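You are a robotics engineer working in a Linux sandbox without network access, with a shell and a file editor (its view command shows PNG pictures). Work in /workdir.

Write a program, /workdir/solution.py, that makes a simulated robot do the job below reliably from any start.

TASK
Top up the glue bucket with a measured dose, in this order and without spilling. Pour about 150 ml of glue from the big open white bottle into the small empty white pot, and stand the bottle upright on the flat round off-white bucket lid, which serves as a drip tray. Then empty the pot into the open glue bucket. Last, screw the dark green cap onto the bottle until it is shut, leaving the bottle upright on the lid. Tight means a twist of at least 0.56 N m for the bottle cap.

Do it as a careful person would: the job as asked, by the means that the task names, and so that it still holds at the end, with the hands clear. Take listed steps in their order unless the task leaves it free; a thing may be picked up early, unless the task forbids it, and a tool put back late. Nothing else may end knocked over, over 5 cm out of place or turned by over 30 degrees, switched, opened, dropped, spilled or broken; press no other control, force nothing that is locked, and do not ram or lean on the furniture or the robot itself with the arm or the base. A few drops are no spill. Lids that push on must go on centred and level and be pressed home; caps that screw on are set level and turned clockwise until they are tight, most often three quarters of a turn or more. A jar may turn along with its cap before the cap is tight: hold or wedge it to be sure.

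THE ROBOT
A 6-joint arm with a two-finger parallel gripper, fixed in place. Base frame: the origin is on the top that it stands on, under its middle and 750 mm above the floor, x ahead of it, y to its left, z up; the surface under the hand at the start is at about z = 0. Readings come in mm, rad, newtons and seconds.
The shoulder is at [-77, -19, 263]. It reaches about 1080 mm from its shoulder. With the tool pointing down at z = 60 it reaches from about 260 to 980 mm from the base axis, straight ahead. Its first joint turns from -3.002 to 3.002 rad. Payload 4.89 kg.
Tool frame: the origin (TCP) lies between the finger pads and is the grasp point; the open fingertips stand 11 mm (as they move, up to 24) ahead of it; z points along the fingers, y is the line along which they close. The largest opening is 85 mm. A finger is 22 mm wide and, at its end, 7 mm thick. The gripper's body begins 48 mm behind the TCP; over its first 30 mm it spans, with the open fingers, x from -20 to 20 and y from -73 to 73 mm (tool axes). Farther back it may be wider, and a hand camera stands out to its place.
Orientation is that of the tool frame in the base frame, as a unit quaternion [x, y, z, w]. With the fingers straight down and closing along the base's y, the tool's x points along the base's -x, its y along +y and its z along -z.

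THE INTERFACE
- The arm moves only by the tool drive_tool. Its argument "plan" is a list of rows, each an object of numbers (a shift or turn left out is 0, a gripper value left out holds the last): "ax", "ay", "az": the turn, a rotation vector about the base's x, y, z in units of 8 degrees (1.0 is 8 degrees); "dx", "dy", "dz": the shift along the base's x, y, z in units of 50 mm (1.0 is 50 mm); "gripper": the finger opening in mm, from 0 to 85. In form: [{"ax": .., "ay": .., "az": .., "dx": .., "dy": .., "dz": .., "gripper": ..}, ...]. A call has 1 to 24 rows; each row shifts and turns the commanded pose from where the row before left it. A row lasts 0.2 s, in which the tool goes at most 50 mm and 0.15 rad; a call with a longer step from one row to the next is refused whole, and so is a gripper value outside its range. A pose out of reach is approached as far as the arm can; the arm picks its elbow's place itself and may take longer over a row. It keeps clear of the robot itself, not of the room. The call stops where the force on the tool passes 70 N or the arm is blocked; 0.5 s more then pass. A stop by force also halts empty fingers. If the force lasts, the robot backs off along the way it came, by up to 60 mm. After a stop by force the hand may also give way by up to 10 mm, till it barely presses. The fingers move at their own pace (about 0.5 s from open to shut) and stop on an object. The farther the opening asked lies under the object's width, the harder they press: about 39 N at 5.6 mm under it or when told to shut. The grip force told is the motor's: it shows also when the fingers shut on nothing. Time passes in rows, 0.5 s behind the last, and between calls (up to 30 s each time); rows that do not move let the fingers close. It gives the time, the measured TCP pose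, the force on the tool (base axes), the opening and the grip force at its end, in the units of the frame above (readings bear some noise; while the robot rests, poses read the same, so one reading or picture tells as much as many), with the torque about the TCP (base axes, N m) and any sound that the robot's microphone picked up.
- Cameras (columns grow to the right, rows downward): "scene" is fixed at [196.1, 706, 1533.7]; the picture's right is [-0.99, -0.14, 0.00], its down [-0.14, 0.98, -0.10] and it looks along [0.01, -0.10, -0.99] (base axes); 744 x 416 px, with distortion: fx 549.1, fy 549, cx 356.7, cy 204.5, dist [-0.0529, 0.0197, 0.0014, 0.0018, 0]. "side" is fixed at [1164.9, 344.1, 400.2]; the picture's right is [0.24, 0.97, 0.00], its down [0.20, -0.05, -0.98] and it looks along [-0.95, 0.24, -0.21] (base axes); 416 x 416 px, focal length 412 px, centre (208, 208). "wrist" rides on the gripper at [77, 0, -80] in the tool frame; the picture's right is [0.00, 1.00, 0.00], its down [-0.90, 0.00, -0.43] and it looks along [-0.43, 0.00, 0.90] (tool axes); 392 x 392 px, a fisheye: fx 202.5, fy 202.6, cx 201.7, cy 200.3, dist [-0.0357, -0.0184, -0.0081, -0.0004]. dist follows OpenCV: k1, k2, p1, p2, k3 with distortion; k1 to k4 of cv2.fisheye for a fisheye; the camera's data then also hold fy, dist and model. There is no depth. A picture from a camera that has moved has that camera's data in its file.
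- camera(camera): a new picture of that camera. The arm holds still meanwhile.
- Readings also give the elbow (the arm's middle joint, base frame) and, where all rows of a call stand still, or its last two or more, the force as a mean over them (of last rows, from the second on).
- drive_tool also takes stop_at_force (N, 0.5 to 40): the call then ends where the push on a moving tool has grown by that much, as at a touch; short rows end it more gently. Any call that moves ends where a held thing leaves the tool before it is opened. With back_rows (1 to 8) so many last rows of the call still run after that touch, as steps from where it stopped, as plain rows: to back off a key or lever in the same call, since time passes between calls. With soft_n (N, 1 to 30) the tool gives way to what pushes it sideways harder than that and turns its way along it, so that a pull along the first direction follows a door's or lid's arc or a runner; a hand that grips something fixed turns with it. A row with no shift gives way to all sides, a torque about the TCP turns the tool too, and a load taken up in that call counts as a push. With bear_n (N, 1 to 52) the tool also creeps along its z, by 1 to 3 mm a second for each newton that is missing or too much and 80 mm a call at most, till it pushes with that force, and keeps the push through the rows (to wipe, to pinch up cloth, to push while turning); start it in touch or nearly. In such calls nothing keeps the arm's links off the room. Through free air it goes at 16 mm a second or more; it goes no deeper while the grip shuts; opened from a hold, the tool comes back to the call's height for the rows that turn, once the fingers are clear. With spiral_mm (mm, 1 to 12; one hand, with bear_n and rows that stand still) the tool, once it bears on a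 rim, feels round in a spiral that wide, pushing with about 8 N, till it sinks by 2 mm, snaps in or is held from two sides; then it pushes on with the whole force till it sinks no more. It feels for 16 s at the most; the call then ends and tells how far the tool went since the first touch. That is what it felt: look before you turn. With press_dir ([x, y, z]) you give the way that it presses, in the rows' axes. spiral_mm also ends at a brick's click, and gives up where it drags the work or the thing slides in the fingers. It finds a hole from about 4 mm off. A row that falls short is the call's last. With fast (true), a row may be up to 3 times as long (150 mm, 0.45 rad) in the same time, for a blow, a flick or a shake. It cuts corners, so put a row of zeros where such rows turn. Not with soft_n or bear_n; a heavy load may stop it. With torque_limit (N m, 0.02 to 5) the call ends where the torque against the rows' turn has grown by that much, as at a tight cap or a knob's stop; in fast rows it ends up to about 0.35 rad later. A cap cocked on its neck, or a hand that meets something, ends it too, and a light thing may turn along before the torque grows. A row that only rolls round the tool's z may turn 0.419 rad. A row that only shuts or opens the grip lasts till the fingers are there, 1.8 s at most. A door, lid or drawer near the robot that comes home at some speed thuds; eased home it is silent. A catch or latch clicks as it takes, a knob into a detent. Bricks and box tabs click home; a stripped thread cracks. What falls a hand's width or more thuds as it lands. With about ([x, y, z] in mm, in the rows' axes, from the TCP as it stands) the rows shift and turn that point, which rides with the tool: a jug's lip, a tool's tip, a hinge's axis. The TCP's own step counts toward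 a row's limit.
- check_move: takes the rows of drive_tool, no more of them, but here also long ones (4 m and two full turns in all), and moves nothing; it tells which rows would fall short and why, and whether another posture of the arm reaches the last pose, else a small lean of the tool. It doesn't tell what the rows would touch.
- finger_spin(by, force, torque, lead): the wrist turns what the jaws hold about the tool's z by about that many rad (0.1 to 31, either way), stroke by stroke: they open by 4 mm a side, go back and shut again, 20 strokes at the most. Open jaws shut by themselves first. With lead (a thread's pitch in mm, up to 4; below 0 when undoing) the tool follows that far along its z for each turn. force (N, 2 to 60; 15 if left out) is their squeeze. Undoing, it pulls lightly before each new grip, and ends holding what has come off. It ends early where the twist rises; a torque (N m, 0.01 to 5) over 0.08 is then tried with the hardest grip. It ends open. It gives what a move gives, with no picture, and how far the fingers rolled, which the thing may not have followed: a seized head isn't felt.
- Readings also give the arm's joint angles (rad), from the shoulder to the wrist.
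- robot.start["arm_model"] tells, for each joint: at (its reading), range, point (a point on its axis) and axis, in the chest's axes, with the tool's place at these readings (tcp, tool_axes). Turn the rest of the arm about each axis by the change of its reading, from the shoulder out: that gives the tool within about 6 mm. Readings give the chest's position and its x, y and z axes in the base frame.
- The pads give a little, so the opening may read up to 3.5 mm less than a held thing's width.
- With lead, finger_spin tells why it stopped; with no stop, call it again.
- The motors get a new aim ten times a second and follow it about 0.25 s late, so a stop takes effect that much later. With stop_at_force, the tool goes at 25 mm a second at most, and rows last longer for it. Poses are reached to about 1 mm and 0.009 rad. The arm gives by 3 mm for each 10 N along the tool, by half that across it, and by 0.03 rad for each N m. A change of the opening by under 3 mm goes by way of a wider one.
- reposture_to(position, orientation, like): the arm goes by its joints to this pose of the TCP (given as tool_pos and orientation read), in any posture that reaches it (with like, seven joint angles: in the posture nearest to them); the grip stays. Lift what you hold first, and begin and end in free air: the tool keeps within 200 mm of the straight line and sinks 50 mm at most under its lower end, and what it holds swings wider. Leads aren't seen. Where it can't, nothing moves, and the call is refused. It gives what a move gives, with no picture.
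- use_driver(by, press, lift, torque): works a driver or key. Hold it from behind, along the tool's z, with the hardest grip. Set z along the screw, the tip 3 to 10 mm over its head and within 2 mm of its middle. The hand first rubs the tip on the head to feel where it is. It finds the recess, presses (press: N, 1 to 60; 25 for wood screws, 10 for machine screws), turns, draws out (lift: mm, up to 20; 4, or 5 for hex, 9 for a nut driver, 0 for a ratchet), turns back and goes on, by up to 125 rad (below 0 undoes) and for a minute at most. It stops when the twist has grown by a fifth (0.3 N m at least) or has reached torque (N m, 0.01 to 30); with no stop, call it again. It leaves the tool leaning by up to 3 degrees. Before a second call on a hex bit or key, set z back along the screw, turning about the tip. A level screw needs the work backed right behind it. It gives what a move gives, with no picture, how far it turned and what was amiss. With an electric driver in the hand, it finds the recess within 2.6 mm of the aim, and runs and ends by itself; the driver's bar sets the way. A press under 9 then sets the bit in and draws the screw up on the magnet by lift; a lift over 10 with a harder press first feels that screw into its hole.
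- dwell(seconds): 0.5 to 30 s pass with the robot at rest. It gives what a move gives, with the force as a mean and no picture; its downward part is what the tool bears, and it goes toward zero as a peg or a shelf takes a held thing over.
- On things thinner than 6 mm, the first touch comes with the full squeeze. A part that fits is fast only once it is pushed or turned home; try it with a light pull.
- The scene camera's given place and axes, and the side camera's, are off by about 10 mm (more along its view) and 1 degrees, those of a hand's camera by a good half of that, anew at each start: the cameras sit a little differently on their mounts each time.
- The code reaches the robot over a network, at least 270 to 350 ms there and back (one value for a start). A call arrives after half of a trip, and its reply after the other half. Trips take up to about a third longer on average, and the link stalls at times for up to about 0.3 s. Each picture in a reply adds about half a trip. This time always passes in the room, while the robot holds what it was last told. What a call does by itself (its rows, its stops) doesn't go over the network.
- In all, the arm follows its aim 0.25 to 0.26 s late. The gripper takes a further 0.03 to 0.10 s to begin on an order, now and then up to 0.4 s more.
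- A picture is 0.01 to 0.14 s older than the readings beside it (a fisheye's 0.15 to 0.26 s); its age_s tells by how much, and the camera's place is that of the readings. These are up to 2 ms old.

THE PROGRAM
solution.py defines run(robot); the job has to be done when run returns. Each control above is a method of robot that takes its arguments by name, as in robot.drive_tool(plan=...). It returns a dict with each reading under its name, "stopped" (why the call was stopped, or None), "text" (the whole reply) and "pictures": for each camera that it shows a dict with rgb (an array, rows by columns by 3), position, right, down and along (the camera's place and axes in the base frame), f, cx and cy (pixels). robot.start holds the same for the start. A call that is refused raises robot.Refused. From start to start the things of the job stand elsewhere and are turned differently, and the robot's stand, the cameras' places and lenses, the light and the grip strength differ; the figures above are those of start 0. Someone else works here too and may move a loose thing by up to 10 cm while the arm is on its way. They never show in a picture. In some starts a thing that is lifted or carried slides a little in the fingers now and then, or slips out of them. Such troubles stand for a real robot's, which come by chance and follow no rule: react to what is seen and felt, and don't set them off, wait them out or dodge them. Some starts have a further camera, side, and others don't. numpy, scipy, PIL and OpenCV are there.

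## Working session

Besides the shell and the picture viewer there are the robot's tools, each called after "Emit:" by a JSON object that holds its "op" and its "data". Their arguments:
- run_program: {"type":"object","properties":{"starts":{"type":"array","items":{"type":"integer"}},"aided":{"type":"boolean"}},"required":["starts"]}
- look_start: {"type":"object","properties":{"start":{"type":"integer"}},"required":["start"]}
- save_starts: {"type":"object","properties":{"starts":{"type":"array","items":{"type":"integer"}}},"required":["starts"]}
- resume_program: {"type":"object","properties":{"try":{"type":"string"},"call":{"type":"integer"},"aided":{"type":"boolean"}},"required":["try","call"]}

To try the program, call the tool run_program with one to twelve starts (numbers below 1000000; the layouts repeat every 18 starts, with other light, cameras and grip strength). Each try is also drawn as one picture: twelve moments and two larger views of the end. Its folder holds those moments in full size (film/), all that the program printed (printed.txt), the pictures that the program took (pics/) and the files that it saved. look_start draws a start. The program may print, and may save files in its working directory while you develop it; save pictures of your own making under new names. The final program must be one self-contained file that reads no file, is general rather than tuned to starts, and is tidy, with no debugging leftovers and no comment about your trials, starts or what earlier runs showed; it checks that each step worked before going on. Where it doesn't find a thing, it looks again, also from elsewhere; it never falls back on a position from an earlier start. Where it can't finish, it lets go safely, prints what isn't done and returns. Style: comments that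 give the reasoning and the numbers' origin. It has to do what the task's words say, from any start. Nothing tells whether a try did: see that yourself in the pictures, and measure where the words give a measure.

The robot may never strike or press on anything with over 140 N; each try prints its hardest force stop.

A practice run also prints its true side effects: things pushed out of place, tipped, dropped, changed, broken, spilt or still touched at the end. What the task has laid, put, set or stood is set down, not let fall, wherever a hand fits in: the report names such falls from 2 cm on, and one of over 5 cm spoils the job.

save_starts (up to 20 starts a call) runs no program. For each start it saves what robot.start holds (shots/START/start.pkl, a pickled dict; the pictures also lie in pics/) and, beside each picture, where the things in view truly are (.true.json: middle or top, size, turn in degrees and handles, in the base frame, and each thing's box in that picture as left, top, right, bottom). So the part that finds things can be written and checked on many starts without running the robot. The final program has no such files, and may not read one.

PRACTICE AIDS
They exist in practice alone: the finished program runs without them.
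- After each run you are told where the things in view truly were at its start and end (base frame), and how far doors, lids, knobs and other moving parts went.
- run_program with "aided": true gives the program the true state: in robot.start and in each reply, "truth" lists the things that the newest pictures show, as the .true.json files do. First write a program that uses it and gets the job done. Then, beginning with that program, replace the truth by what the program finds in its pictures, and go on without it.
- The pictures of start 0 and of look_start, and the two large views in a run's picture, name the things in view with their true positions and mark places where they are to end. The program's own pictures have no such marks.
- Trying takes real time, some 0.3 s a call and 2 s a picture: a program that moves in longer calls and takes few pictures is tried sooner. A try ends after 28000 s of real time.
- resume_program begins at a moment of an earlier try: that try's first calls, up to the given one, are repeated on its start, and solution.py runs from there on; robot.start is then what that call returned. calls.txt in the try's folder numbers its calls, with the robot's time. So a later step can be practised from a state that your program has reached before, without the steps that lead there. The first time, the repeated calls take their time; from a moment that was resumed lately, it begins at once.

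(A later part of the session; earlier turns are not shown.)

View /workdir/start0/pics/000_scene.png

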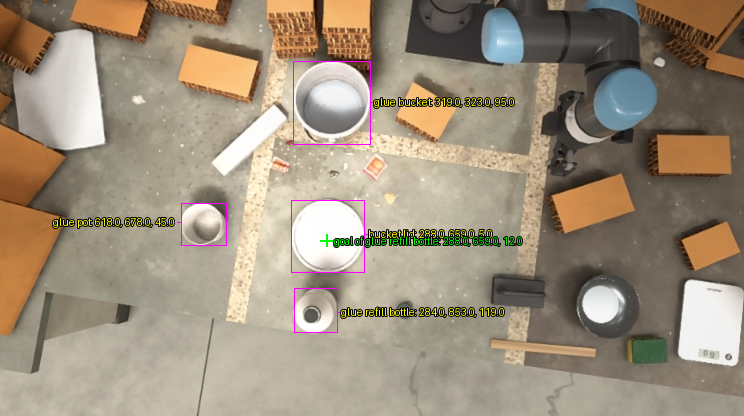

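```bash
cd /workdir; cat runs/035_start0/printed.txt | cut -c1-330; ls dev; grep -l "0.12" dev/*.py | head; grep -v "^#" runs/035_start7/printed.txt | tail -20
```

```text
#    spot lid fish [ 2.5 -2.5  0. ] score 0.16 share 0.00 r 101.0
#    spot lid scene [ 0.09 -1.28  0.  ] score 0.72 share 0.86 r 102.0
#    spot bucket fish [-232.5 -232.5    0. ] score 0.00 share 0.00 r 89.5
#    spot bucket scene [-0.53  0.2   0.  ] score 0.80 share 1.00 r 93.8
#    spot pot fish [-1.55 -1.29  0.  ] score 0.80 share 0.91 r 53.1
#    spot pot scene [-0.08  0.59  0.  ] score 0.82 share 0.98 r 53.7
#    spot cap fish [101.8   -8.46   0.  ] score 0.05 share 0.26 r 22.3
#    spot cap scene [-0.33 -0.07  0.  ] score 0.70 share 0.86 r 23.5
#    spot bottle fish [ 0.02 -4.71  0.  ] score 0.48 share 1.00 r 18.3
#    spot bottle fish [ 0.16 -0.12  0.  ] score 0.48 share 1.00 r 18.3
# grasp bottle 39.3 [-0.82  0.9   0.18] [-0.48 -0.07  0.5 ]
# touch bottle [286.51 659.95  13.  ] [ 0.6  0.  -7.5] 37.4
#    spot bottle fish [-1.33  1.13  0.  ] score 0.47 share 1.00 r 18.2
#    spot bottle fish [0.12 0.56 0.  ] score 0.61 share 0.97 r 18.4
#    spot bottle fish [2.67 1.4  0.  ] score 0.63 share 1.00 r 18.4
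# [array([285.3 , 661.64,   9.  ]), array([287.85, 662.47,   9.  ])] [('bottle', [286.0, 662.0, 128.0], 37.0, 0), ('le cap', [50.0, 830.0, 8.0], -180.0, 0)]
#    spot lid fish [ 5.26 -7.39  0.  ] score 0.34 share 0.28 r 102.8
#    spot lid scene [ 0.48 -1.74  0.  ] score 0.66 share 0.90 r 101.7
#    spot bucket fish [-232.5 -232.5    0. ] score 0.00 share 0.00 r 89.5
#    spot bucket scene [-0.41  0.17  0.  ] score 0.79 share 1.00 r 93.7
#    spot bottle fish [-110.   20.    0.] score 0.00 share 0.00 r 19.0
#    spot bottle scene [-0.41  3.09  0.  ] score 0.63 share 0.89 r 18.5
#    spot pot fish [-195. -195.    0.] score 0.00 share 0.00 r 54.0
#    spot pot scene [-0.1   0.56  0.  ] score 0.82 share 0.97 r 53.7
#    spot cap fish [ 1.46 -1.64  0.  ] score 0.71 share 0.59 r 23.7
#    spot cap fish [1.49 2.31 0.  ] score 0.65 share 0.59 r 22.0
# grasp cap 43.8 [-0.22 -0.13  0.09] [-0.1  -0.31  0.2 ]
# cap 42.9 [ 0.  -0.2 -0.3] [ 51.4 829.9  23.9] [('bottle', [286.0, 662.0, 128.0], 37.0, 0), ('le cap', [52.0, 830.0, 8.0], -180.0, 0)]
# over [-0.67 -0.36  5.6 ] [('bottle', [286.0, 662.0, 128.0], 37.0, 0), ('le cap', [286.0, 662.0, 261.0], -120.0, 1)] [ 1.05  0.52  1.34  1.85  1.57 -2.7 ]
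# touch True [  0.03   1.14 -10.  ] [-0.7 -0.9  0.5] [('bottle', [287.0, 663.0, 128.0], 37.0, 0), ('le cap', [287.0, 663.0, 246.0], -120.0, 0)]
# 0 None [  0.53   1.44 -10.7 ] [-0.9 -2.1  7.6] [0.12 0.08 0.  ] -1.922 [('bottle', [287.0, 663.0, 128.0], 37.0, 0), ('le cap', [287.0, 663.0, 245.0], -164.0, 0)]
# 1 None [  0.53   1.14 -11.4 ] [0.7 0.5 5.3] [ 0.16 -0.09  0.04] -1.14 [('bottle', [287.0, 663.0, 128.0], 36.0, 0), ('le cap', [287.0, 663.0, 244.0], 151.0, 0)]
# 2 None [  0.23   1.04 -11.9 ] [ 0.7 -0.8  8.2] [-0.11 -0.02  0.08] -0.361 [('bottle', [287.0, 663.0, 128.0], 36.0, 0), ('le cap', [287.0, 663.0, 244.0], 107.0, 0)]
# 3 None [  0.43   1.34 -12.3 ] [0.3 0.3 5.6] [-0.07 -0.02  0.05] 0.424 [('bottle', [287.0, 663.0, 128.0], 36.0, 0), ('le cap', [287.0, 663.0, 243.0], 62.0, 0)]
# 4 None [  0.63   1.24 -12.8 ] [-0.1 -0.9  6.1] [-0.06  0.07  0.06] 1.203 [('bottle', [287.0, 663.0, 128.0], 36.0, 0), ('le cap', [287.0, 663.0, 243.0], 17.0, 0)]
# 5 None [  0.43   0.94 -13.  ] [-0.9  0.4  8.1] [-0.1   0.05  0.12] 1.979 [('bottle', [287.0, 663.0, 128.0], 15.0, 0), ('le cap', [287.0, 663.0, 243.0], -27.0, 0)]
# 6 None [  0.53   1.64 -13.2 ] [-0.7 -0.8  7. ] [0.15 0.15 0.14] 2.756 [('bottle', [287.0, 664.0, 128.0], -29.0, 0), ('le cap', [287.0, 664.0, 243.0], -72.0, 0)]
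e1.py
e10.py
e11.py
e12.py
e13.py
e14.py
e15.py
e2.py
e3.py
e4.py
e5.py
e6.py
e7.py
e8.py
e9.py
lib0.py
mont.py
ortho.py
t.py
vol.py
dev/e7.py
Looking for the lid from elsewhere.
Looking for the lid from elsewhere.
Looking for the lid from elsewhere.
Looking for the lid from elsewhere.
Looking for the lid from elsewhere.
Looking for the lid from elsewhere.
Looking for the pot from elsewhere.
Traceback (most recent call last):
  File "solution.py", line 1165, in run
    job.survey(); job.stand_bottle()
    ~~~~~~~~~~^^
  File "solution.py", line 811, in survey
    raise Trouble("the things of the job are not all to be seen")
<run_path>.Trouble: the things of the job are not all to be seen
```

```bash
cd /workdir; for d in runs/0[012]*; do echo -n "$d "; done; echo; grep -l "67\|65" runs/0[012]*/solution.py | head -30
```

```text
runs/002_start16 runs/003_start16 runs/004_start16 runs/005_start16 runs/006_start16 runs/007_start16 runs/008_start16 runs/009_start2 runs/010_start2 runs/011_start2 runs/012_start2 runs/013_start2 runs/014_start2 runs/015_start2 runs/016_start2 runs/017_start2 runs/018_start2 runs/019_start2 runs/020_start2 runs/021_start0 runs/022_start0 runs/023_start0 runs/024_start0 runs/025_start0 runs/026_start1 runs/026_start3 runs/026_start4 runs/026_start5 runs/026_start6 runs/026_start7 runs/027_start14 runs/027_start7 runs/028_start0 runs/028_start1 runs/028_start10 runs/028_start12 runs/028_start13 runs/028_start14 runs/028_start16 runs/028_start2 runs/028_start4 runs/028_start5 runs/028_start7 runs/028_start9 runs/029_start1 runs/029_start14 runs/029_start16 runs/029_start2 runs/029_start5 runs/029_start7 
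runs/004_start16/solution.py
runs/005_start16/solution.py
runs/006_start16/solution.py
runs/007_start16/solution.py
runs/008_start16/solution.py
runs/009_start2/solution.py
runs/010_start2/solution.py
runs/011_start2/solution.py
runs/012_start2/solution.py
runs/013_start2/solution.py
runs/014_start2/solution.py
runs/015_start2/solution.py
runs/016_start2/solution.py
runs/017_start2/solution.py
runs/018_start2/solution.py
runs/019_start2/solution.py
runs/020_start2/solution.py
runs/021_start0/solution.py
runs/022_start0/solution.py
runs/023_start0/solution.py
runs/024_start0/solution.py
runs/025_start0/solution.py
runs/026_start1/solution.py
runs/026_start3/solution.py
runs/026_start4/solution.py
runs/026_start5/solution.py
runs/026_start6/solution.py
runs/026_start7/solution.py
runs/027_start14/solution.py
runs/027_start7/solution.py
```

```bash
cd /workdir; cat dev/e7.py dev/e8.py; for r in 013 014 015 016 017 018 019 020; do echo "== $r"; tail -n 22 runs/${r}_start2/printed.txt | cut -c1-230; done 2>/dev/null | tail -120
```

```text
def run(robot):
    A = Arm(robot)
    c = np.array([519, 180, 0.])
    def st():
        return [(x['name'][-6:], x['centre'], x['yaw']) for x in robot.camera(camera='side')['truth'] if 'bottle' in x['name'] or 'lid' in x['name']]
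    def cop():
        F = np.array(A.o.get('mean force', A.o['force'])); T = np.array(A.o['ft_torque']) * 1000
        M = T + np.cross((A.p[2] - 9) * UP, F)
        return np.round([-M[1] / (F[2] + 11), M[0] / (F[2] + 11)])
    def press(F):
        for k in range(8):
            f = np.array(A.o.get('mean force', A.o['force']))
            if abs(F - f[2]) < 1.5: break
            d = np.clip((F - f[2]) * 0.3, -3, 6)
            A.drive(A.rows(-UP * d + f * [0.15, 0.15, 0], np.zeros(3), 2) + [{}] * 3); A.brief('   press %s' % cop())
    R0 = frame([0, 0, -1], A.R[:, 0])
    for w in (24, 16):
        A.move(c + 290 * UP, R0, step=10); A.grip(w)
        A.move(c + 274 * UP, step=4); A.brief('tips'); A.pic('wrist', 'tips')
        press(65)
        for k in range(6):
            A.drive(A.rows(np.zeros(3), -UP * 0.12, 3)); A.brief('  turn %s' % cop())
        print(st()); A.pic('wrist', 'tips2')
        A.move(c + 290 * UP, step=8); s = st(); print(s); c[:2] = s[0][1][:2]
def run(robot):
    A = Arm(robot)
    T = truth(robot.start)
    b = T['glue refill bottle'] * [1, 1, 0]; pot = T['glue pot'] * [1, 1, 0]
    blk = np.array([12, 315, 0.]); a = np.radians(175); u = heading(a)
    stand = blk - 15 * u
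    dest = stand + u * (48 + 233 - 30 + 53)
    # pot
    v = -heading(azim(pot) + np.pi / 2); R = slant(azim(pot), np.radians(60))
    goto(A, [300, 550, 520], down(1.2))
    goto(A, pot + 53 * v + 250 * UP, R); A.move(pot + 53 * v + 140 * UP, grip=40); A.move(pot + 53 * v + 91 * UP, step=15); A.grip(0); A.brief('pot')
    A.move(pot + 53 * v + 130 * UP, step=10); A.dwell(5); A.brief('weigh pot'); A.pic('wrist', 'pot_held')
    A.move([350, 650, 180], R); R2 = slant(azim(dest), np.radians(60)); v2 = R2 @ R.T @ v
    A.move([-100, 600, 180], R2); A.move(dest + 53 * v2 + 180 * UP); A.move(dest + 53 * v2 + 100 * UP); A.move(dest + 53 * v2 + 80 * UP, step=2, stop_at_force=4); A.brief('pot down')
    A.grip(40); A.move(dest + 53 * v2 + 200 * UP); print(dest, seen(A, 'pot', 'refill', 'offcut', cam='wrist'))
    A.move(dest + 53 * v2 + 400 * UP, grip=85)
    # bottle
    be = np.radians(50); R = slant(azim(b), be); g = neck_tcp(b, R)
    goto(A, g + 120 * UP - 60 * heading(azim(b)), R); A.move(g - 50 * R[:, 2]); A.move(g, step=15); A.grip(0); A.brief('neck'); A.pic('wrist', 'neck')
    A.move(g + 35 * UP, step=8); A.dwell(5); A.brief('weigh')
    R2 = slant(a, be); m = np.array([40, 470, 0.])
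    A.move(neck_tcp(m, R2) + 35 * UP, R2, step=20, turn=0.08); A.move(neck_tcp(m, R2) + 80 * UP, step=15); A.move(neck_tcp(stand, R2) + 80 * UP, step=20); A.dwell(2); A.show('over')
    A.move(neck_tcp(stand, R2) + 50 * UP, step=2, stop_at_force=8); A.dwell(1); A.brief('down'); print(seen(A, 'refill', 'offcut', 'pot'))
    print(neck_tcp(stand, R2))
    A.pic('side', 's'); A.pic('wrist', 'w')
26 p [629.7, 313.4, 302.2] F [0.0, -1.8, 2.0] T [-0.11, -0.06, 0.01] w 38.0 43.3
30 p [633.9, 329.3, 299.7] F [-0.3, -0.3, 7.0] T [0.02, 0.1, 0.0] w 38.0 43.4
== 015
8 neck [ 31.7 231.7] L 232.1 Fu -1.07 Fz 2.45 Fr 2.51 Fs -0.07 T -0.06 38.8
10 neck [ 39.8 231.9] L 231.9 Fu -1.12 Fz 0.22 Fr 0.24 Fs 0.23 T -0.04 38.8
[('l bottle', [615.0, 240.0, 182.0], 8)]
14 neck [ 56.7 231.5] L 231.8 Fu -1.13 Fz 2.49 Fr 2.43 Fs -0.12 T -0.02 38.8
18 neck [ 72.9 230.4] L 232.1 Fu -0.76 Fz 3.44 Fr 3.32 Fs -0.28 T 0.03 38.8
22 neck [ 88.6 228.4] L 232.6 Fu -0.91 Fz 3.12 Fr 2.89 Fs 0.20 T -0.01 38.8
26 neck [104.3 225.9] L 233.6 Fu 0.22 Fz 7.16 Fr 6.98 Fs 0.58 T 0.02 38.8
30 neck [120.  222.2] L 234.5 Fu 0.76 Fz 6.48 Fr 6.38 Fs -0.48 T 0.03 38.5
[('l bottle', [625.0, 283.0, 183.0], 27)]
34 neck [135.5 216.9] L 235.1 Fu 1.75 Fz 7.14 Fr 7.26 Fs 0.27 T 0.10 38.5
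38 neck [150.6 210.2] L 235.2 Fu 2.12 Fz 5.25 Fr 5.64 Fs 0.40 T 0.06 38.5
42 neck [165.3 201.8] L 234.9 Fu 2.16 Fz 3.56 Fr 4.16 Fs -0.35 T 0.04 38.5
46 neck [178.4 192.1] L 233.9 Fu 2.29 Fz 2.81 Fr 3.62 Fs -0.01 T 0.05 38.5
50 neck [191.4 181.9] L 233.5 Fu 0.74 Fz -0.13 Fr 0.37 Fs -0.18 T 0.04 38.5
[('l bottle', [632.0, 320.0, 171.0], 50)]
54 neck [203.3 171.1] L 233.1 Fu 0.76 Fz -0.61 Fr 0.07 Fs -0.09 T 0.04 38.5
58 neck [214.7 159.2] L 232.7 Fu 0.89 Fz -1.14 Fr -0.13 Fs -0.28 T 0.06 38.5
62 neck [225.1 146.5] L 232.2 Fu 0.67 Fz -1.98 Fr -0.73 Fs 0.01 T 0.04 38.5
66 neck [234.3 133.1] L 231.4 Fu 0.81 Fz -1.97 Fr -0.47 Fs 0.45 T -0.02 38.5
70 neck [242.9 119.8] L 231.4 Fu -0.53 Fz -3.71 Fr -2.37 Fs -0.06 T -0.10 38.5
74 neck [251.1 105.8] L 231.7 Fu 0.34 Fz -3.25 Fr -1.18 Fs 0.12 T -0.02 38.5
[('l bottle', [640.0, 357.0, 137.0], 75)]
== 016
76 neck [254.3  98.3] Ft 3.51 Fr -1.68 T -0.12 38.3 []
76 neck [254.3  98.2] Ft 3.49 Fr -1.58 T -0.06 38.3 []
78 neck [257.3  91.1] Ft 3.56 Fr -1.47 T -0.10 38.3 []
78 neck [257.3  91. ] Ft 3.64 Fr -1.48 T -0.08 38.3 []
79 neck [259.5  87.1] Ft 3.80 Fr -1.59 T -0.10 38.3 []
79 neck [259.5  87.1] Ft 3.93 Fr -1.49 T -0.08 38.3 []
80 neck [260.6  82.9] Ft 3.77 Fr -1.37 T -0.08 38.3 []
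80 neck [260.6  82.9] Ft 3.90 Fr -1.46 T -0.08 38.3 []
81 neck [262.4  79.6] Ft 4.31 Fr -1.44 T -0.13 38.3 []
81 neck [262.4  79.7] Ft 4.21 Fr -1.41 T -0.08 38.3 []
82 neck [263.6  76.1] Ft 4.25 Fr -1.38 T -0.11 38.3 []
82 neck [263.6  76.1] Ft 4.30 Fr -1.55 T -0.15 38.3 []
83 neck [265.   72.4] Ft 4.25 Fr -1.23 T -0.14 38.3 []
83 neck [265.   72.4] Ft 4.29 Fr -1.40 T -0.11 38.3 []
84 neck [265.7  68.8] Ft 3.96 Fr -1.31 T -0.08 38.3 []
84 neck [265.7  68.8] Ft 4.28 Fr -1.31 T -0.06 38.3 []
[{'name': 'glue refill bottle', 'centre': [642.0, 368.0, 119.0], 'size': [100.0, 100.0, 238.0], 'yaw': 148.0, 'tilt': 85, 'foot_top_z': [47.0, 191.0]}, {'name': 'glue pot', 'centre': [673.0, 511.0, 45.0], 'size': [110.0, 107.0, 90
== 017
56 [206.8 163.7] L 230.1 Ft 1.44 Fr -1.99 T -0.05 38.2
52 [194.8 174.5] L 230.0 Ft 1.01 Fr -0.62 T 0.00 38.2
48 [181.5 184.7] L 229.7 Ft 0.63 Fr -0.53 T 0.05 38.2
44 [168.6 193.5] L 229.6 Ft 0.68 Fr -0.04 T -0.02 38.2
40 [154.1 201.8] L 229.4 Ft 0.31 Fr 1.42 T 0.04 38.2
36 [140.  208.9] L 229.5 Ft 0.16 Fr -0.33 T -0.09 38.2
32 [125.  215.3] L 229.7 Ft -0.23 Fr 1.27 T 0.02 38.2
28 [109.3 220.5] L 229.7 Ft -0.32 Fr 2.53 T -0.07 38.2
24 [ 94.2 224.5] L 229.8 Ft -0.70 Fr 3.58 T -0.01 38.2
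20 [ 78.2 227.7] L 230.1 Ft -0.89 Fr 3.02 T -0.02 38.2
16 [ 62.9 230.1] L 230.8 Ft -0.67 Fr 4.86 T -0.01 38.2
12 [ 47.2 231.7] L 231.7 Ft -0.53 Fr 6.07 T -0.03 38.2
10 [ 38.6 232.3] L 232.3 Ft -0.16 Fr 8.00 T -0.05 38.2
8 [ 30.2 232.4] L 232.8 Ft -0.42 Fr 7.17 T -0.05 38.2
6 [ 22.  232.6] L 233.7 Ft -1.11 Fr 5.54 T -0.05 38.2
4 [ 14.4 232.1] L 234.1 Ft -0.62 Fr 8.29 T -0.07 38.2
2 [  5.8 231.1] L 234.5 Ft -1.19 Fr 5.49 T -0.04 38.2
0 [ -1.3 230.1] L 234.7 Ft 1.58 Fr 6.01 T -0.01 38.2
[('l bottle', [609.0, 214.0, 178.0], 0)]
weigh p [609.1, 213.7, 303.5] F [0.07, 0.01, -11.1] T [-0.05, 0.01, 0.0] w 38.2 43.9
down p [609.3, 213.5, 296.6] F [0.29, 0.92, 6.19] T [0.02, 0.23, -0.01] w 37.5 44.2
zero p [600.1, 167.7, 329.8] F [0.0, 0.07, -0.04] T [-0.01, 0.02, -0.03] w 85.2 0.0
== 018
85 [267.5  64.4] L 231.6 Ft 4.40 Fr -1.46 T -0.19 38.6
85 [267.4  64.4] L 231.5 Ft 4.23 Fr -1.15 T -0.15 38.6
85 [267.4  64.4] L 231.5 Ft 4.24 Fr -1.27 T -0.08 38.6
86 [268.1  60.8] L 231.3 Ft 4.22 Fr -1.16 T -0.01 38.6
86 [268.2  60.8] L 231.3 Ft 4.10 Fr -1.08 T -0.02 38.6
86 [268.2  60.8] L 231.3 Ft 4.26 Fr -1.20 T -0.07 38.6
87 [269.3  57. ] L 231.4 Ft 4.03 Fr -1.13 T -0.06 38.6
87 [269.3  57. ] L 231.4 Ft 4.40 Fr -1.12 T -0.04 38.6
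87 [269.3  57.1] L 231.4 Ft 4.28 Fr -1.12 T -0.05 38.6
87 [269.3  57.1] L 231.4 Ft 4.22 Fr -1.19 T -0.14 38.6
87 [269.3  57. ] L 231.4 Ft 4.25 Fr -1.13 T -0.11 38.6
87 [269.3  57. ] L 231.4 Ft 4.33 Fr -1.15 T -0.05 38.6
76 [254.4  98.3] L 231.3 Ft 3.47 Fr -1.57 T -0.10 38.6
weigh p [610.0, 214.7, 303.9] F [-0.07, 0.04, -10.99] T [-0.06, -0.01, 0.02] w 37.7 43.6
down p [609.5, 213.3, 297.1] F [0.14, 0.74, -1.16] T [-0.02, 0.06, -0.02] w 37.7 44.0
zero p [600.6, 166.9, 330.2] F [-0.05, 0.02, -0.01] T [0.0, 0.01, 0.02] w 85.2 0.1
== 019
87 285.3 [269.4  56.8] L 231.5 Ft 4.22 Fr -1.27 T -0.06 38.6 edge 303.0
87 301.6 [269.5  56.8] L 231.6 Ft 4.30 Fr -1.08 T -0.14 38.6 edge 302.8
87 317.9 [269.5  56.8] L 231.6 Ft 4.39 Fr -1.09 T -0.09 38.6 edge 303.1
87 334.2 [269.5  56.8] L 231.6 Ft 4.39 Fr -1.07 T -0.06 38.6 edge 303.1
[('l bottle', [643.0, 371.0, 113.0], 88), ('glue pot', [673.0, 511.0, 45.0], 0)]
88 339.5 [270.6  54.1] L 232.0 Ft 0.76 Fr -1.35 T -0.06 38.6 edge 304.5
88 355.7 [270.4  53.7] L 231.7 Ft 2.28 Fr -1.16 T -0.03 38.6 edge 305.7
88 372.0 [270.5  53.5] L 231.7 Ft 3.35 Fr -1.19 T -0.05 38.6 edge 306.0
[('l bottle', [644.0, 371.0, 111.0], 89), ('glue pot', [674.0, 513.0, 45.0], 0)]
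89 377.1 [271.4  50.3] L 232.0 Ft 1.65 Fr -1.45 T -0.03 38.1 edge 292.9
89 393.4 [271.5  50.1] L 232.0 Ft 2.52 Fr -1.11 T -0.05 38.1 edge 290.2
89 409.7 [271.5  50. ] L 232.0 Ft 3.09 Fr -0.79 T -0.04 38.1 edge 291.4
[('l bottle', [644.0, 372.0, 109.0], 89), ('glue pot', [675.0, 519.0, 45.0], 0)]
90 414.7 [271.9  48.3] L 232.0 Ft -3.64 Fr 0.47 T 0.05 38.1 edge 302.5
90 431.1 [271.9  48.3] L 232.0 Ft -3.74 Fr 0.14 T 0.08 38.1 edge 314.6
90 447.3 [271.9  48.2] L 231.9 Ft -3.63 Fr -0.00 T 0.09 38.1 edge 314.9
[('l bottle', [644.0, 372.0, 109.0], 90), ('glue pot', [675.0, 519.0, 44.0], 0)]
91 452.6 [273.3  46. ] L 232.9 Ft -9.14 Fr 0.96 T 0.16 37.7 edge 315.5
91 468.9 [273.1  45.9] L 232.7 Ft -9.05 Fr 0.68 T 0.18 37.7 edge 315.8
91 485.3 [273.1  45.9] L 232.7 Ft -8.96 Fr 0.49 T 0.15 37.7 edge 315.9
[('l bottle', [643.0, 373.0, 108.0], 90), ('glue pot', [675.0, 519.0, 44.0], 0)]
== 020
zero p [609.0, 213.8, 294.8] F [0.02, -0.12, 0.05] T [0.01, 0.03, 0.01] w 85.2 0.0
weigh p [608.6, 214.1, 306.0] F [-0.13, -0.22, 2.9] T [0.06, -0.09, -0.01] w 37.0 43.9
down p [609.9, 213.4, 305.2] F [-1.48, -0.05, 26.85] T [0.29, 0.11, 0.05] w 37.0 44.1
[666.6366035  487.15890023 159.83044092] [('l bottle', [642.0, 367.0, 126.0], 81)]
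79 179.0 [273.8  90. ] Ft 3.76 Fr -1.42 T 0.05 37.0
80 194.2 [275.   86.2] Ft 3.50 Fr -1.37 T 0.02 37.0
81 209.5 [276.3  82. ] Ft 3.75 Fr -1.40 T 0.05 37.0
82 224.7 [278.3  78. ] Ft 3.39 Fr -1.11 T 0.09 37.0
83 239.8 [279.2  74.2] Ft 3.78 Fr -1.20 T -0.01 37.0
84 254.9 [280.5  69.6] Ft 3.49 Fr -1.01 T 0.05 37.0
85 270.1 [281.5  66.4] Ft 3.83 Fr -1.09 T -0.02 37.0
86 285.2 [283.4  61.9] Ft 4.14 Fr -1.09 T -0.15 37.0
87 300.4 [283.9  58.1] Ft 3.47 Fr -0.88 T -0.20 37.0
88 315.5 [284.7  53.9] Ft 2.95 Fr -0.71 T 0.01 37.0
```

```bash
cd /workdir; for d in runs/0[01]*; do if grep -q "tips2" $d/solution.py; then echo $d; cat $d/printed.txt | cut -c1-200 | tail -40; fi; done; cat dev/lib0.py | sed -n 1,200p | grep -n "def move" -A14
```

```text
runs/007_start16
tips p [519.0, 179.6, 273.5] F [0.1, 1.1, -11.6] T [-0.02, -0.02, 0.0] w 43.6 35.6
   press p [519.0, 179.6, 269.1] F [-0.43, 0.35, -6.89] T [0.01, 0.03, 0.0] w 43.6 36.4
   press p [519.7, 180.3, 268.8] F [-2.19, 0.99, 8.38] T [-0.04, 0.15, -0.01] w 43.6 36.4
   press p [520.0, 180.5, 268.6] F [-2.77, 0.56, 19.7] T [-0.01, 0.64, -0.04] w 43.6 35.1
   press p [520.6, 180.1, 268.6] F [-4.41, 1.71, 33.57] T [0.01, 0.65, 0.01] w 43.6 35.6
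   press p [521.1, 180.2, 267.9] F [-6.78, 0.94, 47.19] T [0.03, 0.19, -0.02] w 43.6 36.0
   press p [522.3, 180.0, 266.6] F [-7.63, 0.85, 55.56] T [-0.01, 0.37, -0.06] w 43.6 36.5
   press p [522.4, 179.7, 258.9] F [-3.98, 1.22, 42.69] T [-0.04, 0.19, -0.06] w 43.0 35.7
   press p [522.5, 179.9, 253.5] F [-2.56, 0.12, 44.0] T [-0.02, 0.17, -0.04] w 43.0 36.0
  turn p [522.4, 179.4, 252.4] F [1.2, 0.6, 38.2] T [-0.09, 0.11, 0.37] w 43.0 35.7
  turn p [522.4, 179.6, 251.7] F [-1.2, 1.0, 36.7] T [0.0, 0.04, 0.54] w 43.0 36.1
  turn p [522.7, 179.8, 251.5] F [0.2, 0.3, 36.8] T [-0.04, 0.21, 0.38] w 43.0 35.6
  turn p [522.7, 179.8, 251.2] F [-0.7, 0.0, 37.2] T [-0.05, 0.17, 0.36] w 43.0 36.1
[('bottle', [522.0, 180.0, 128.0], -82.0), ('et lid', [522.0, 180.0, 4.0], -1.0), ('le cap', [522.0, 180.0, 242.0], -141.0)]
[('bottle', [517.0, 180.0, 128.0], -83.0), ('et lid', [522.0, 180.0, 4.0], -1.0), ('le cap', [518.0, 180.0, 243.0], -143.0)]
pinch p [518.6, 179.7, 251.8] F [-0.72, 0.15, 1.97] T [-0.01, 0.0, 0.01] w 43.0 35.4
   press p [519.3, 180.0, 251.7] F [-1.98, -1.16, 14.94] T [0.07, 0.0, 0.01] w 43.0 35.6
   press p [519.7, 180.4, 251.2] F [-3.31, -0.81, 28.28] T [-0.1, -0.19, 0.02] w 43.0 36.3
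   press p [520.6, 180.2, 248.4] F [-5.66, 0.28, 37.16] T [0.01, 0.04, 0.07] w 43.0 35.0
   press p [521.3, 180.0, 241.0] F [-3.06, 0.65, 33.61] T [0.05, 0.27, 0.0] w 42.9 35.5
   press p [522.0, 179.9, 240.8] F [-3.81, 0.48, 44.97] T [0.0, 0.44, -0.03] w 42.9 35.4
   press p [522.0, 179.8, 240.3] F [-3.19, 0.69, 56.21] T [-0.01, 0.59, -0.01] w 42.9 35.5
   press p [522.4, 179.9, 240.2] F [-2.8, 0.06, 56.47] T [-0.01, 0.6, 0.02] w 42.9 36.1
   press p [522.6, 179.9, 240.1] F [-2.61, -0.08, 60.92] T [0.03, 0.64, -0.01] w 42.9 35.7
  turn p [523.8, 179.5, 239.8] F [-1.0, -0.5, 60.5] T [-0.08, 0.45, 0.59] w 42.9 35.9
  turn p [523.2, 179.7, 239.7] F [-2.8, -1.5, 60.5] T [0.0, 0.4, 0.58] w 43.6 35.8
  turn p [523.1, 179.5, 239.6] F [-0.1, -0.5, 61.2] T [-0.07, 0.32, 0.51] w 43.6 36.1
  turn p [523.6, 179.6, 239.6] F [-2.0, 0.2, 61.1] T [-0.1, 0.21, 0.52] w 43.6 36.0
[('bottle', [524.0, 180.0, 127.0], -128.0), ('et lid', [524.0, 180.0, 4.0], -2.0), ('le cap', [524.0, 180.0, 242.0], 173.0)]
bench p [700.4, 139.5, 243.1] F [0.1, 0.3, -10.7] T [-0.01, 0.04, 0.0] w 43.4 35.4
   press p [700.4, 139.2, 243.1] F [1.1, -1.17, 4.5] T [0.0, -0.02, 0.03] w 43.4 35.4
   press p [701.0, 139.2, 242.6] F [-0.99, -1.09, 14.52] T [0.05, 0.29, -0.01] w 43.4 36.2
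   press p [701.1, 139.2, 242.6] F [-2.61, -1.08, 20.84] T [0.04, 0.4, 0.01] w 43.4 35.7
   press p [701.1, 139.3, 242.6] F [-3.87, -0.94, 24.96] T [0.02, 0.38, 0.02] w 43.4 35.8
  turn p [702.4, 139.4, 242.7] F [-1.3, -0.1, 21.8] T [-0.07, 0.12, 0.33] w 43.4 35.5
  turn p [702.5, 139.7, 242.7] F [0.0, 1.2, 21.7] T [-0.08, 0.06, 0.41] w 43.4 35.2
  turn p [702.2, 139.4, 242.7] F [0.8, -0.1, 21.2] T [-0.06, 0.12, 0.34] w 43.4 35.6
[('bottle', [703.0, 140.0, 119.0], -162.0), ('et lid', [524.0, 180.0, 5.0], -2.0), ('le cap', [703.0, 140.0, 234.0], 138.0)]
runs/008_start16
tips p [519.1, 179.4, 274.5] F [0.1, 0.2, 1.8] T [-0.02, 0.03, 0.01] w 23.9 0.1
   press [12.  5.] p [519.4, 179.7, 274.0] F [-1.32, -0.58, 14.54] T [-0.03, 0.04, -0.01] w 23.9 0.5
   press [10.  7.] p [520.2, 179.6, 273.6] F [-2.31, -1.05, 28.64] T [-0.01, 0.21, 0.02] w 24.8 2.8
   press [12. -3.] p [520.3, 179.3, 273.4] F [-3.21, 0.56, 39.83] T [-0.02, 0.25, 0.02] w 25.5 5.4
   press [17. -0.] p [520.7, 179.3, 273.1] F [-5.53, 0.0, 54.25] T [-0.03, 0.33, 0.0] w 26.8 9.1
   press [17. -3.] p [520.6, 179.2, 273.0] F [-5.62, 0.73, 60.39] T [-0.03, 0.27, 0.01] w 27.4 11.3
   press [18. -2.] p [520.2, 179.3, 272.9] F [-5.33, 0.4, 64.56] T [-0.08, 0.02, -0.02] w 27.7 11.8
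  turn [13. -3.] p [520.5, 179.5, 272.9] F [-3.5, 0.4, 61.3] T [-0.14, -0.02, 0.38] w 27.7 11.4
  turn [ 3. -4.] p [520.6, 179.7, 272.9] F [-0.9, 0.3, 63.0] T [-0.2, 0.0, 0.43] w 27.4 14.2
  turn [ 3. -7.] p [520.9, 180.1, 273.0] F [-0.8, 1.0, 63.9] T [-0.23, 0.0, 0.61] w 27.3 12.3
  turn [ 3. -9.] p [522.0, 180.7, 272.7] F [-0.8, 1.4, 62.6] T [-0.29, -0.04, 0.64] w 27.3 12.4
  turn [-10. -14.] p [522.4, 180.2, 272.9] F [3.2, 2.1, 63.0] T [-0.46, -0.14, 0.61] w 26.3 10.7
  turn [-18.  -8.] p [522.9, 180.0, 272.8] F [6.0, 0.3, 60.3] T [-0.52, -0.28, 0.55] w 26.3 9.8
[('bottle', [523.0, 179.0, 128.0], -61.0), ('et lid', [521.0, 180.0, 4.0], -1.0), ('le cap', [523.0, 179.0, 242.0], -127.0)]
STOP stopped in row 6: the held thing left the tool; the commanded pose is now the measured one
[('bottle', [523.0, 179.0, 128.0], -62.0), ('et lid', [521.0, 180.0, 4.0], -1.0), ('le cap', [523.0, 179.0, 242.0], -127.0)]
tips p [522.9, 180.3, 274.6] F [1.4, -0.3, 3.8] T [0.03, -0.03, 0.02] w 15.9 0.3
   press [ 8. -3.] p [523.4, 180.2, 274.1] F [-0.97, 0.36, 16.45] T [0.01, 0.03, 0.01] w 15.9 0.0
   press [15. -5.] p [523.9, 179.9, 273.8] F [-2.8, 0.98, 28.48] T [0.05, 0.15, -0.01] w 16.8 2.0
   press [10.  1.] p [524.1, 180.0, 273.6] F [-3.05, -0.07, 42.43] T [0.04, 0.26, 0.0] w 17.2 3.4
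   press [14. -1.] p [524.9, 180.0, 273.7] F [-5.07, 0.33, 56.38] T [-0.01, 0.42, -0.03] w 18.1 5.6
   press [12. -2.] p [523.7, 180.2, 273.4] F [-3.63, 0.31, 62.41] T [-0.07, 0.08, -0.02] w 18.6 7.3
   press [13. -8.] p [524.0, 179.8, 273.4] F [-3.81, 2.06, 60.62] T [-0.03, 0.06, -0.03] w 18.6 6.5
   press [ 4. -0.] p [523.7, 180.0, 273.5] F [-1.19, -0.14, 64.28] T [-0.06, 0.01, 0.02] w 18.8 9.8
  turn [13. -3.] p [524.1, 180.2, 273.5] F [-3.5, 0.5, 63.3] T [-0.12, -0.01, 0.53] w 18.2 8.5
  turn [-0. -5.] p [524.6, 180.3, 273.2] F [0.8, 0.4, 62.0] T [-0.27, -0.21, 0.51] w 18.2 8.1
  turn [ 3. -5.] p [525.1, 180.6, 273.1] F [-0.1, 0.2, 62.8] T [-0.31, -0.23, 0.5] w 18.2 7.4
  turn [ -7. -18.] p [525.6, 180.4, 273.1] F [3.3, 3.7, 64.1] T [-0.4, -0.31, 0.53] w 17.9 6.8
  turn [-20. -10.] p [526.3, 180.2, 273.0] F [7.0, 0.9, 62.7] T [-0.49, -0.35, 0.5] w 17.9 6.6
  turn [-20.  -8.] p [527.4, 179.6, 273.2] F [7.0, 0.1, 63.8] T [-0.55, -0.36, 0.4] w 17.9 7.1
[('bottle', [525.0, 178.0, 128.0], -68.0), ('et lid', [522.0, 180.0, 4.0], -2.0), ('le cap', [524.0, 177.0, 242.0], -134.0)]
STOP stopped in row 6: the held thing left the tool; the commanded pose is now the measured one
[('bottle', [524.0, 177.0, 128.0], -69.0), ('et lid', [521.0, 180.0, 4.0], -2.0), ('le cap', [524.0, 177.0, 242.0], -135.0)]
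79:    def move(s, p=None, R=None, step=45., turn=0.14, grip=None, **kw):
80-        p = s.cp if p is None else np.asarray(p, float); R = s.cR if R is None else R
81-        dp = p - s.cp; dr = logr(R @ s.cR.T)
82-        n = int(max(1, np.ceil(np.linalg.norm(dp) / step), np.ceil(np.linalg.norm(dr) / turn)))
83-        return s.drive(s.rows(dp, dr, n, grip), **kw)
84-    def joints(s, q, **kw):
85-        """straight line in joint space, as rows"""
86-        q0 = s.q; n = 1
87-        while True:
88-            T = [s.kin.fk(q0 + (q - q0) * k / n)[:2] for k in range(n + 1)]
89-            st = [(b[0] - a[0], logr(b[1] @ a[1].T)) for a, b in zip(T, T[1:])]
90-            m = max(max(np.linalg.norm(d) / 48, np.linalg.norm(r) / 0.145) for d, r in st)
91-            if m <= 1: break
92-            n = int(np.ceil(n * m))
93-        return s.drive([s.rows(d, r, 1)[0] for d, r in st], **kw)
```

```bash
cd /workdir; cat runs/030_start0/printed.txt | cut -c1-200; tail -3 runs/030_start0/calls.txt | cut -c1-300; ls runs/030_start0/pics | tr '\n' ' ' | cut -c1-1500
```

```text
# done: find the things {'lid': array([288.59, 661.13,   0.  ]), 'bucket': array([319.09, 322.44,   0.  ]), 'bottle': array([285.65, 855.37,   0.  ]), 'pot': array([617.89, 678.95,   0.  ]), 'cap': ar
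#    spot lid fish [117.5  55.    0. ] score 0.09 share 0.00 r 101.0
#    spot lid scene [ 0.27 -1.56  0.  ] score 0.56 share 0.69 r 101.6
#    spot bucket fish [122.5 -20.    0. ] score 0.00 share 0.00 r 89.5
#    spot bucket scene [-0.14  0.35  0.  ] score 0.41 share 0.64 r 93.3
#    spot bottle fish [-190. -190.    0.] score 0.00 share 0.00 r 19.0
#    spot bottle scene [-0.02 -0.05  0.  ] score 0.73 share 0.91 r 18.7
#    spot cap fish [-162.5 -162.5    0. ] score 0.00 share 0.00 r 22.0
#    spot cap scene [-0.27  0.28  0.  ] score 0.71 share 0.83 r 23.4
#    spot pot fish [-0.49 -0.06  0.  ] score 0.68 share 0.86 r 54.1
#    spot pot fish [-0.2  -0.38  0.  ] score 0.65 share 0.66 r 54.2
# grasp pot 8.0 [-0.02 -0.1   0.27] [ 0.45 -0.14  0.1 ]
# touch pot [122.83 539.26   3.85] [-0.1  0.7 -0.1] 8.0
#    spot pot fish [1.07 1.15 0.  ] score 0.57 share 0.59 r 54.8
#    spot lid fish [ 0.  -2.5  0. ] score 0.16 share 0.00 r 101.0
#    spot lid scene [ 0.46 -1.58  0.  ] score 0.62 share 0.81 r 101.8
#    spot bucket fish [-232.5 -232.5    0. ] score 0.00 share 0.00 r 89.5
#    spot bucket scene [-2.06 -5.65  0.  ] score 0.40 share 0.33 r 89.2
#    spot pot fish [32.5 -5.   0. ] score 0.00 share 0.00 r 54.0
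#    spot pot scene [-2.64  3.16  0.  ] score 0.82 share 1.00 r 53.4
#    spot cap fish [58.04 97.85  0.  ] score 0.19 share 0.38 r 25.3
#    spot cap scene [-0.22  0.31  0.  ] score 0.70 share 0.83 r 23.4
#    spot bottle fish [-0.96 -3.42  0.  ] score 0.49 share 1.00 r 18.3
#    spot bottle fish [0.19 0.31 0.  ] score 0.48 share 1.00 r 18.3
# grasp bottle 38.5 [-1.35 -0.32  0.34] [0.22 0.43 0.  ]
#    spot bucket fish [-100.95   71.88    0.  ] score 0.18 share 0.21 r 89.6
#    spot bucket scene [-0.1   0.44  0.  ] score 0.69 share 0.74 r 93.7
#    spot pot fish [-4.22  2.47  0.  ] score 0.77 share 0.54 r 53.2
#    spot pot scene [-2.55  3.17  0.  ] score 0.82 share 1.00 r 53.4
# neck 36.5 [0.04 0.02 0.01]
#    spot pot fish [-3.73  3.79  0.  ] score 0.73 share 0.91 r 52.7
#    spot pot scene [-2.59  3.19  0.  ] score 0.82 share 1.00 r 53.4
# neck 36.5 [ 0.05  0.07 -0.01]
# at45 [ 3.5 -5.9 -7.5] [ 0.75 -1.85  0.9 ]
# at78 [ 0.7  0.  -3.4] [-0.08 -1.56  2.63]
# peak 88.72 brink 83.80 poured 81.2 full 11.48 36.2
# neck 36.2 [-0.01  0.   -0.02]
# at45 [ 3.5 -5.6 -5.6] [ 1.55 -2.25  2.4 ]
# at78 [ 2.  -0.8 -2.4] [ 0.25 -1.75  3.95]
# peak 90.05 brink 85.09 poured 143.3 full 11.48 36.2
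# done: pour 150 ml into the pot {'lid': array([288.59, 661.13,   0.  ]), 'bucket': array([319.09, 322.44,   0.  ]), 'bottle': array([284.88, 852.27,   0.  ]), 'pot': array([123.9, 540.4,   0. ]), 'ca
#    spot lid fish [-2.07 -0.83  0.  ] score 0.27 share 0.26 r 101.1
#    spot lid scene [ 0.19 -1.5   0.  ] score 0.87 share 1.00 r 101.6
# touch bottle [290.14 658.7   15.9 ] [-0.3 -0.2 -9.2] 36.2
#    spot bottle fish [0.26 1.03 0.  ] score 0.49 share 0.96 r 18.3
# done: stand the bottle on the lid {'lid': array([288.59, 661.13,   0.  ]), 'bucket': array([319.09, 322.44,   0.  ]), 'bottle': array([290.4 , 659.73,   9.  ]), 'pot': array([123.9, 540.4,   0. ]), 
#    spot lid fish [ 1.64 -0.88  0.  ] score 0.54 share 0.80 r 102.2
#    spot lid scene [ 0.28 -1.56  0.  ] score 0.82 share 1.00 r 101.6
#    spot bucket fish [-16.1   20.36   0.  ] score 0.60 share 0.28 r 91.3
#    spot bucket scene [-0.38  0.36  0.  ] score 0.80 share 1.00 r 93.5
#    spot bottle fish [-65. -60.   0.] score 0.23 share 0.00 r 19.0
#    spot bottle scene [0.2  1.88 0.  ] score 0.58 share 0.92 r 18.1
#    spot cap fish [   2.5 -127.5    0. ] score 0.20 share 0.00 r 22.0
#    spot cap scene [-0.28  0.1   0.  ] score 0.70 share 0.86 r 23.5
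#    spot pot fish [-1.11 -1.74  0.  ] score 0.61 share 0.53 r 54.3
#    spot pot fish [-2.   0.6  0. ] score 0.50 share 0.48 r 56.0
# grasp pot 8.8 [0.18 0.06 0.67] [-0.45  0.27  0.2 ]
# pot weight 2.14 [ 0.08 -0.05  0.  ]
# pot left 0.37 8.8
# pot left 0.22 8.8
# pot left 0.28 8.4
# pot left 0.35 8.4
# touch pot [120.11 540.06   1.27] [-0.2 -0.4  1.4] 8.4
#    spot pot fish [ 4.59 -1.58  0.  ] score 0.61 share 0.61 r 54.9
# done: empty the pot into the bucket {'lid': array([288.59, 661.13,   0.  ]), 'bucket': array([319.09, 322.44,   0.  ]), 'bottle': array([290.4 , 659.73,   9.  ]), 'pot': array([124.7 , 538.48,   0. 
121 283.8 s drive_tool
122 285.6 s drive_tool
123 285.9 s camera
000_scene.json 000_scene.png 000_side.json 000_side.png 000_wrist.json 000_wrist.png 002_wrist.json 002_wrist.png 005_wrist.json 005_wrist.png 007_wrist.json 007_wrist.png 010_wrist.json 010_wrist.png 011_scene.json 011_scene.png 013_wrist.json 013_wrist.png 017_wrist.json 017_wrist.png 021_wrist.json 021_wrist.png 022_scene.json 022_scene.png 023_wrist.json 023_wrist.png 026_wrist.json 026_wrist.png 043_wrist.json 043_wrist.png 047_wrist.json 047_wrist.png 048_scene.json 048_scene.png 049_wrist.json 049_wrist.png 052_wrist.json 052_wrist.png 062_wrist.json 062_wrist.png 064_scene.json 064_scene.png 065_wrist.json 065_wrist.png 071_wrist.json 071_wrist.png 072_scene.json 072_scene.png 075_wrist.json 075_wrist.png 080_wrist.json 080_wrist.png 087_wrist.json 087_wrist.png 092_wrist.json 092_wrist.png 100_wrist.json 100_wrist.png 101_scene.json 101_scene.png 107_wrist.json 107_wrist.png 111_wrist.json 111_wrist.png 112_scene.json 112_scene.png 113_wrist.json 113_wrist.png 116_wrist.json 116_wrist.png 126_wrist.json 126_wrist.png 132_wrist.json 132_wrist.png 135_wrist.json 135_wrist.png 137_wrist.json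 137_wrist.png 139_wrist.json 139_wrist.png 149_wrist.json 149_wrist.png 
```

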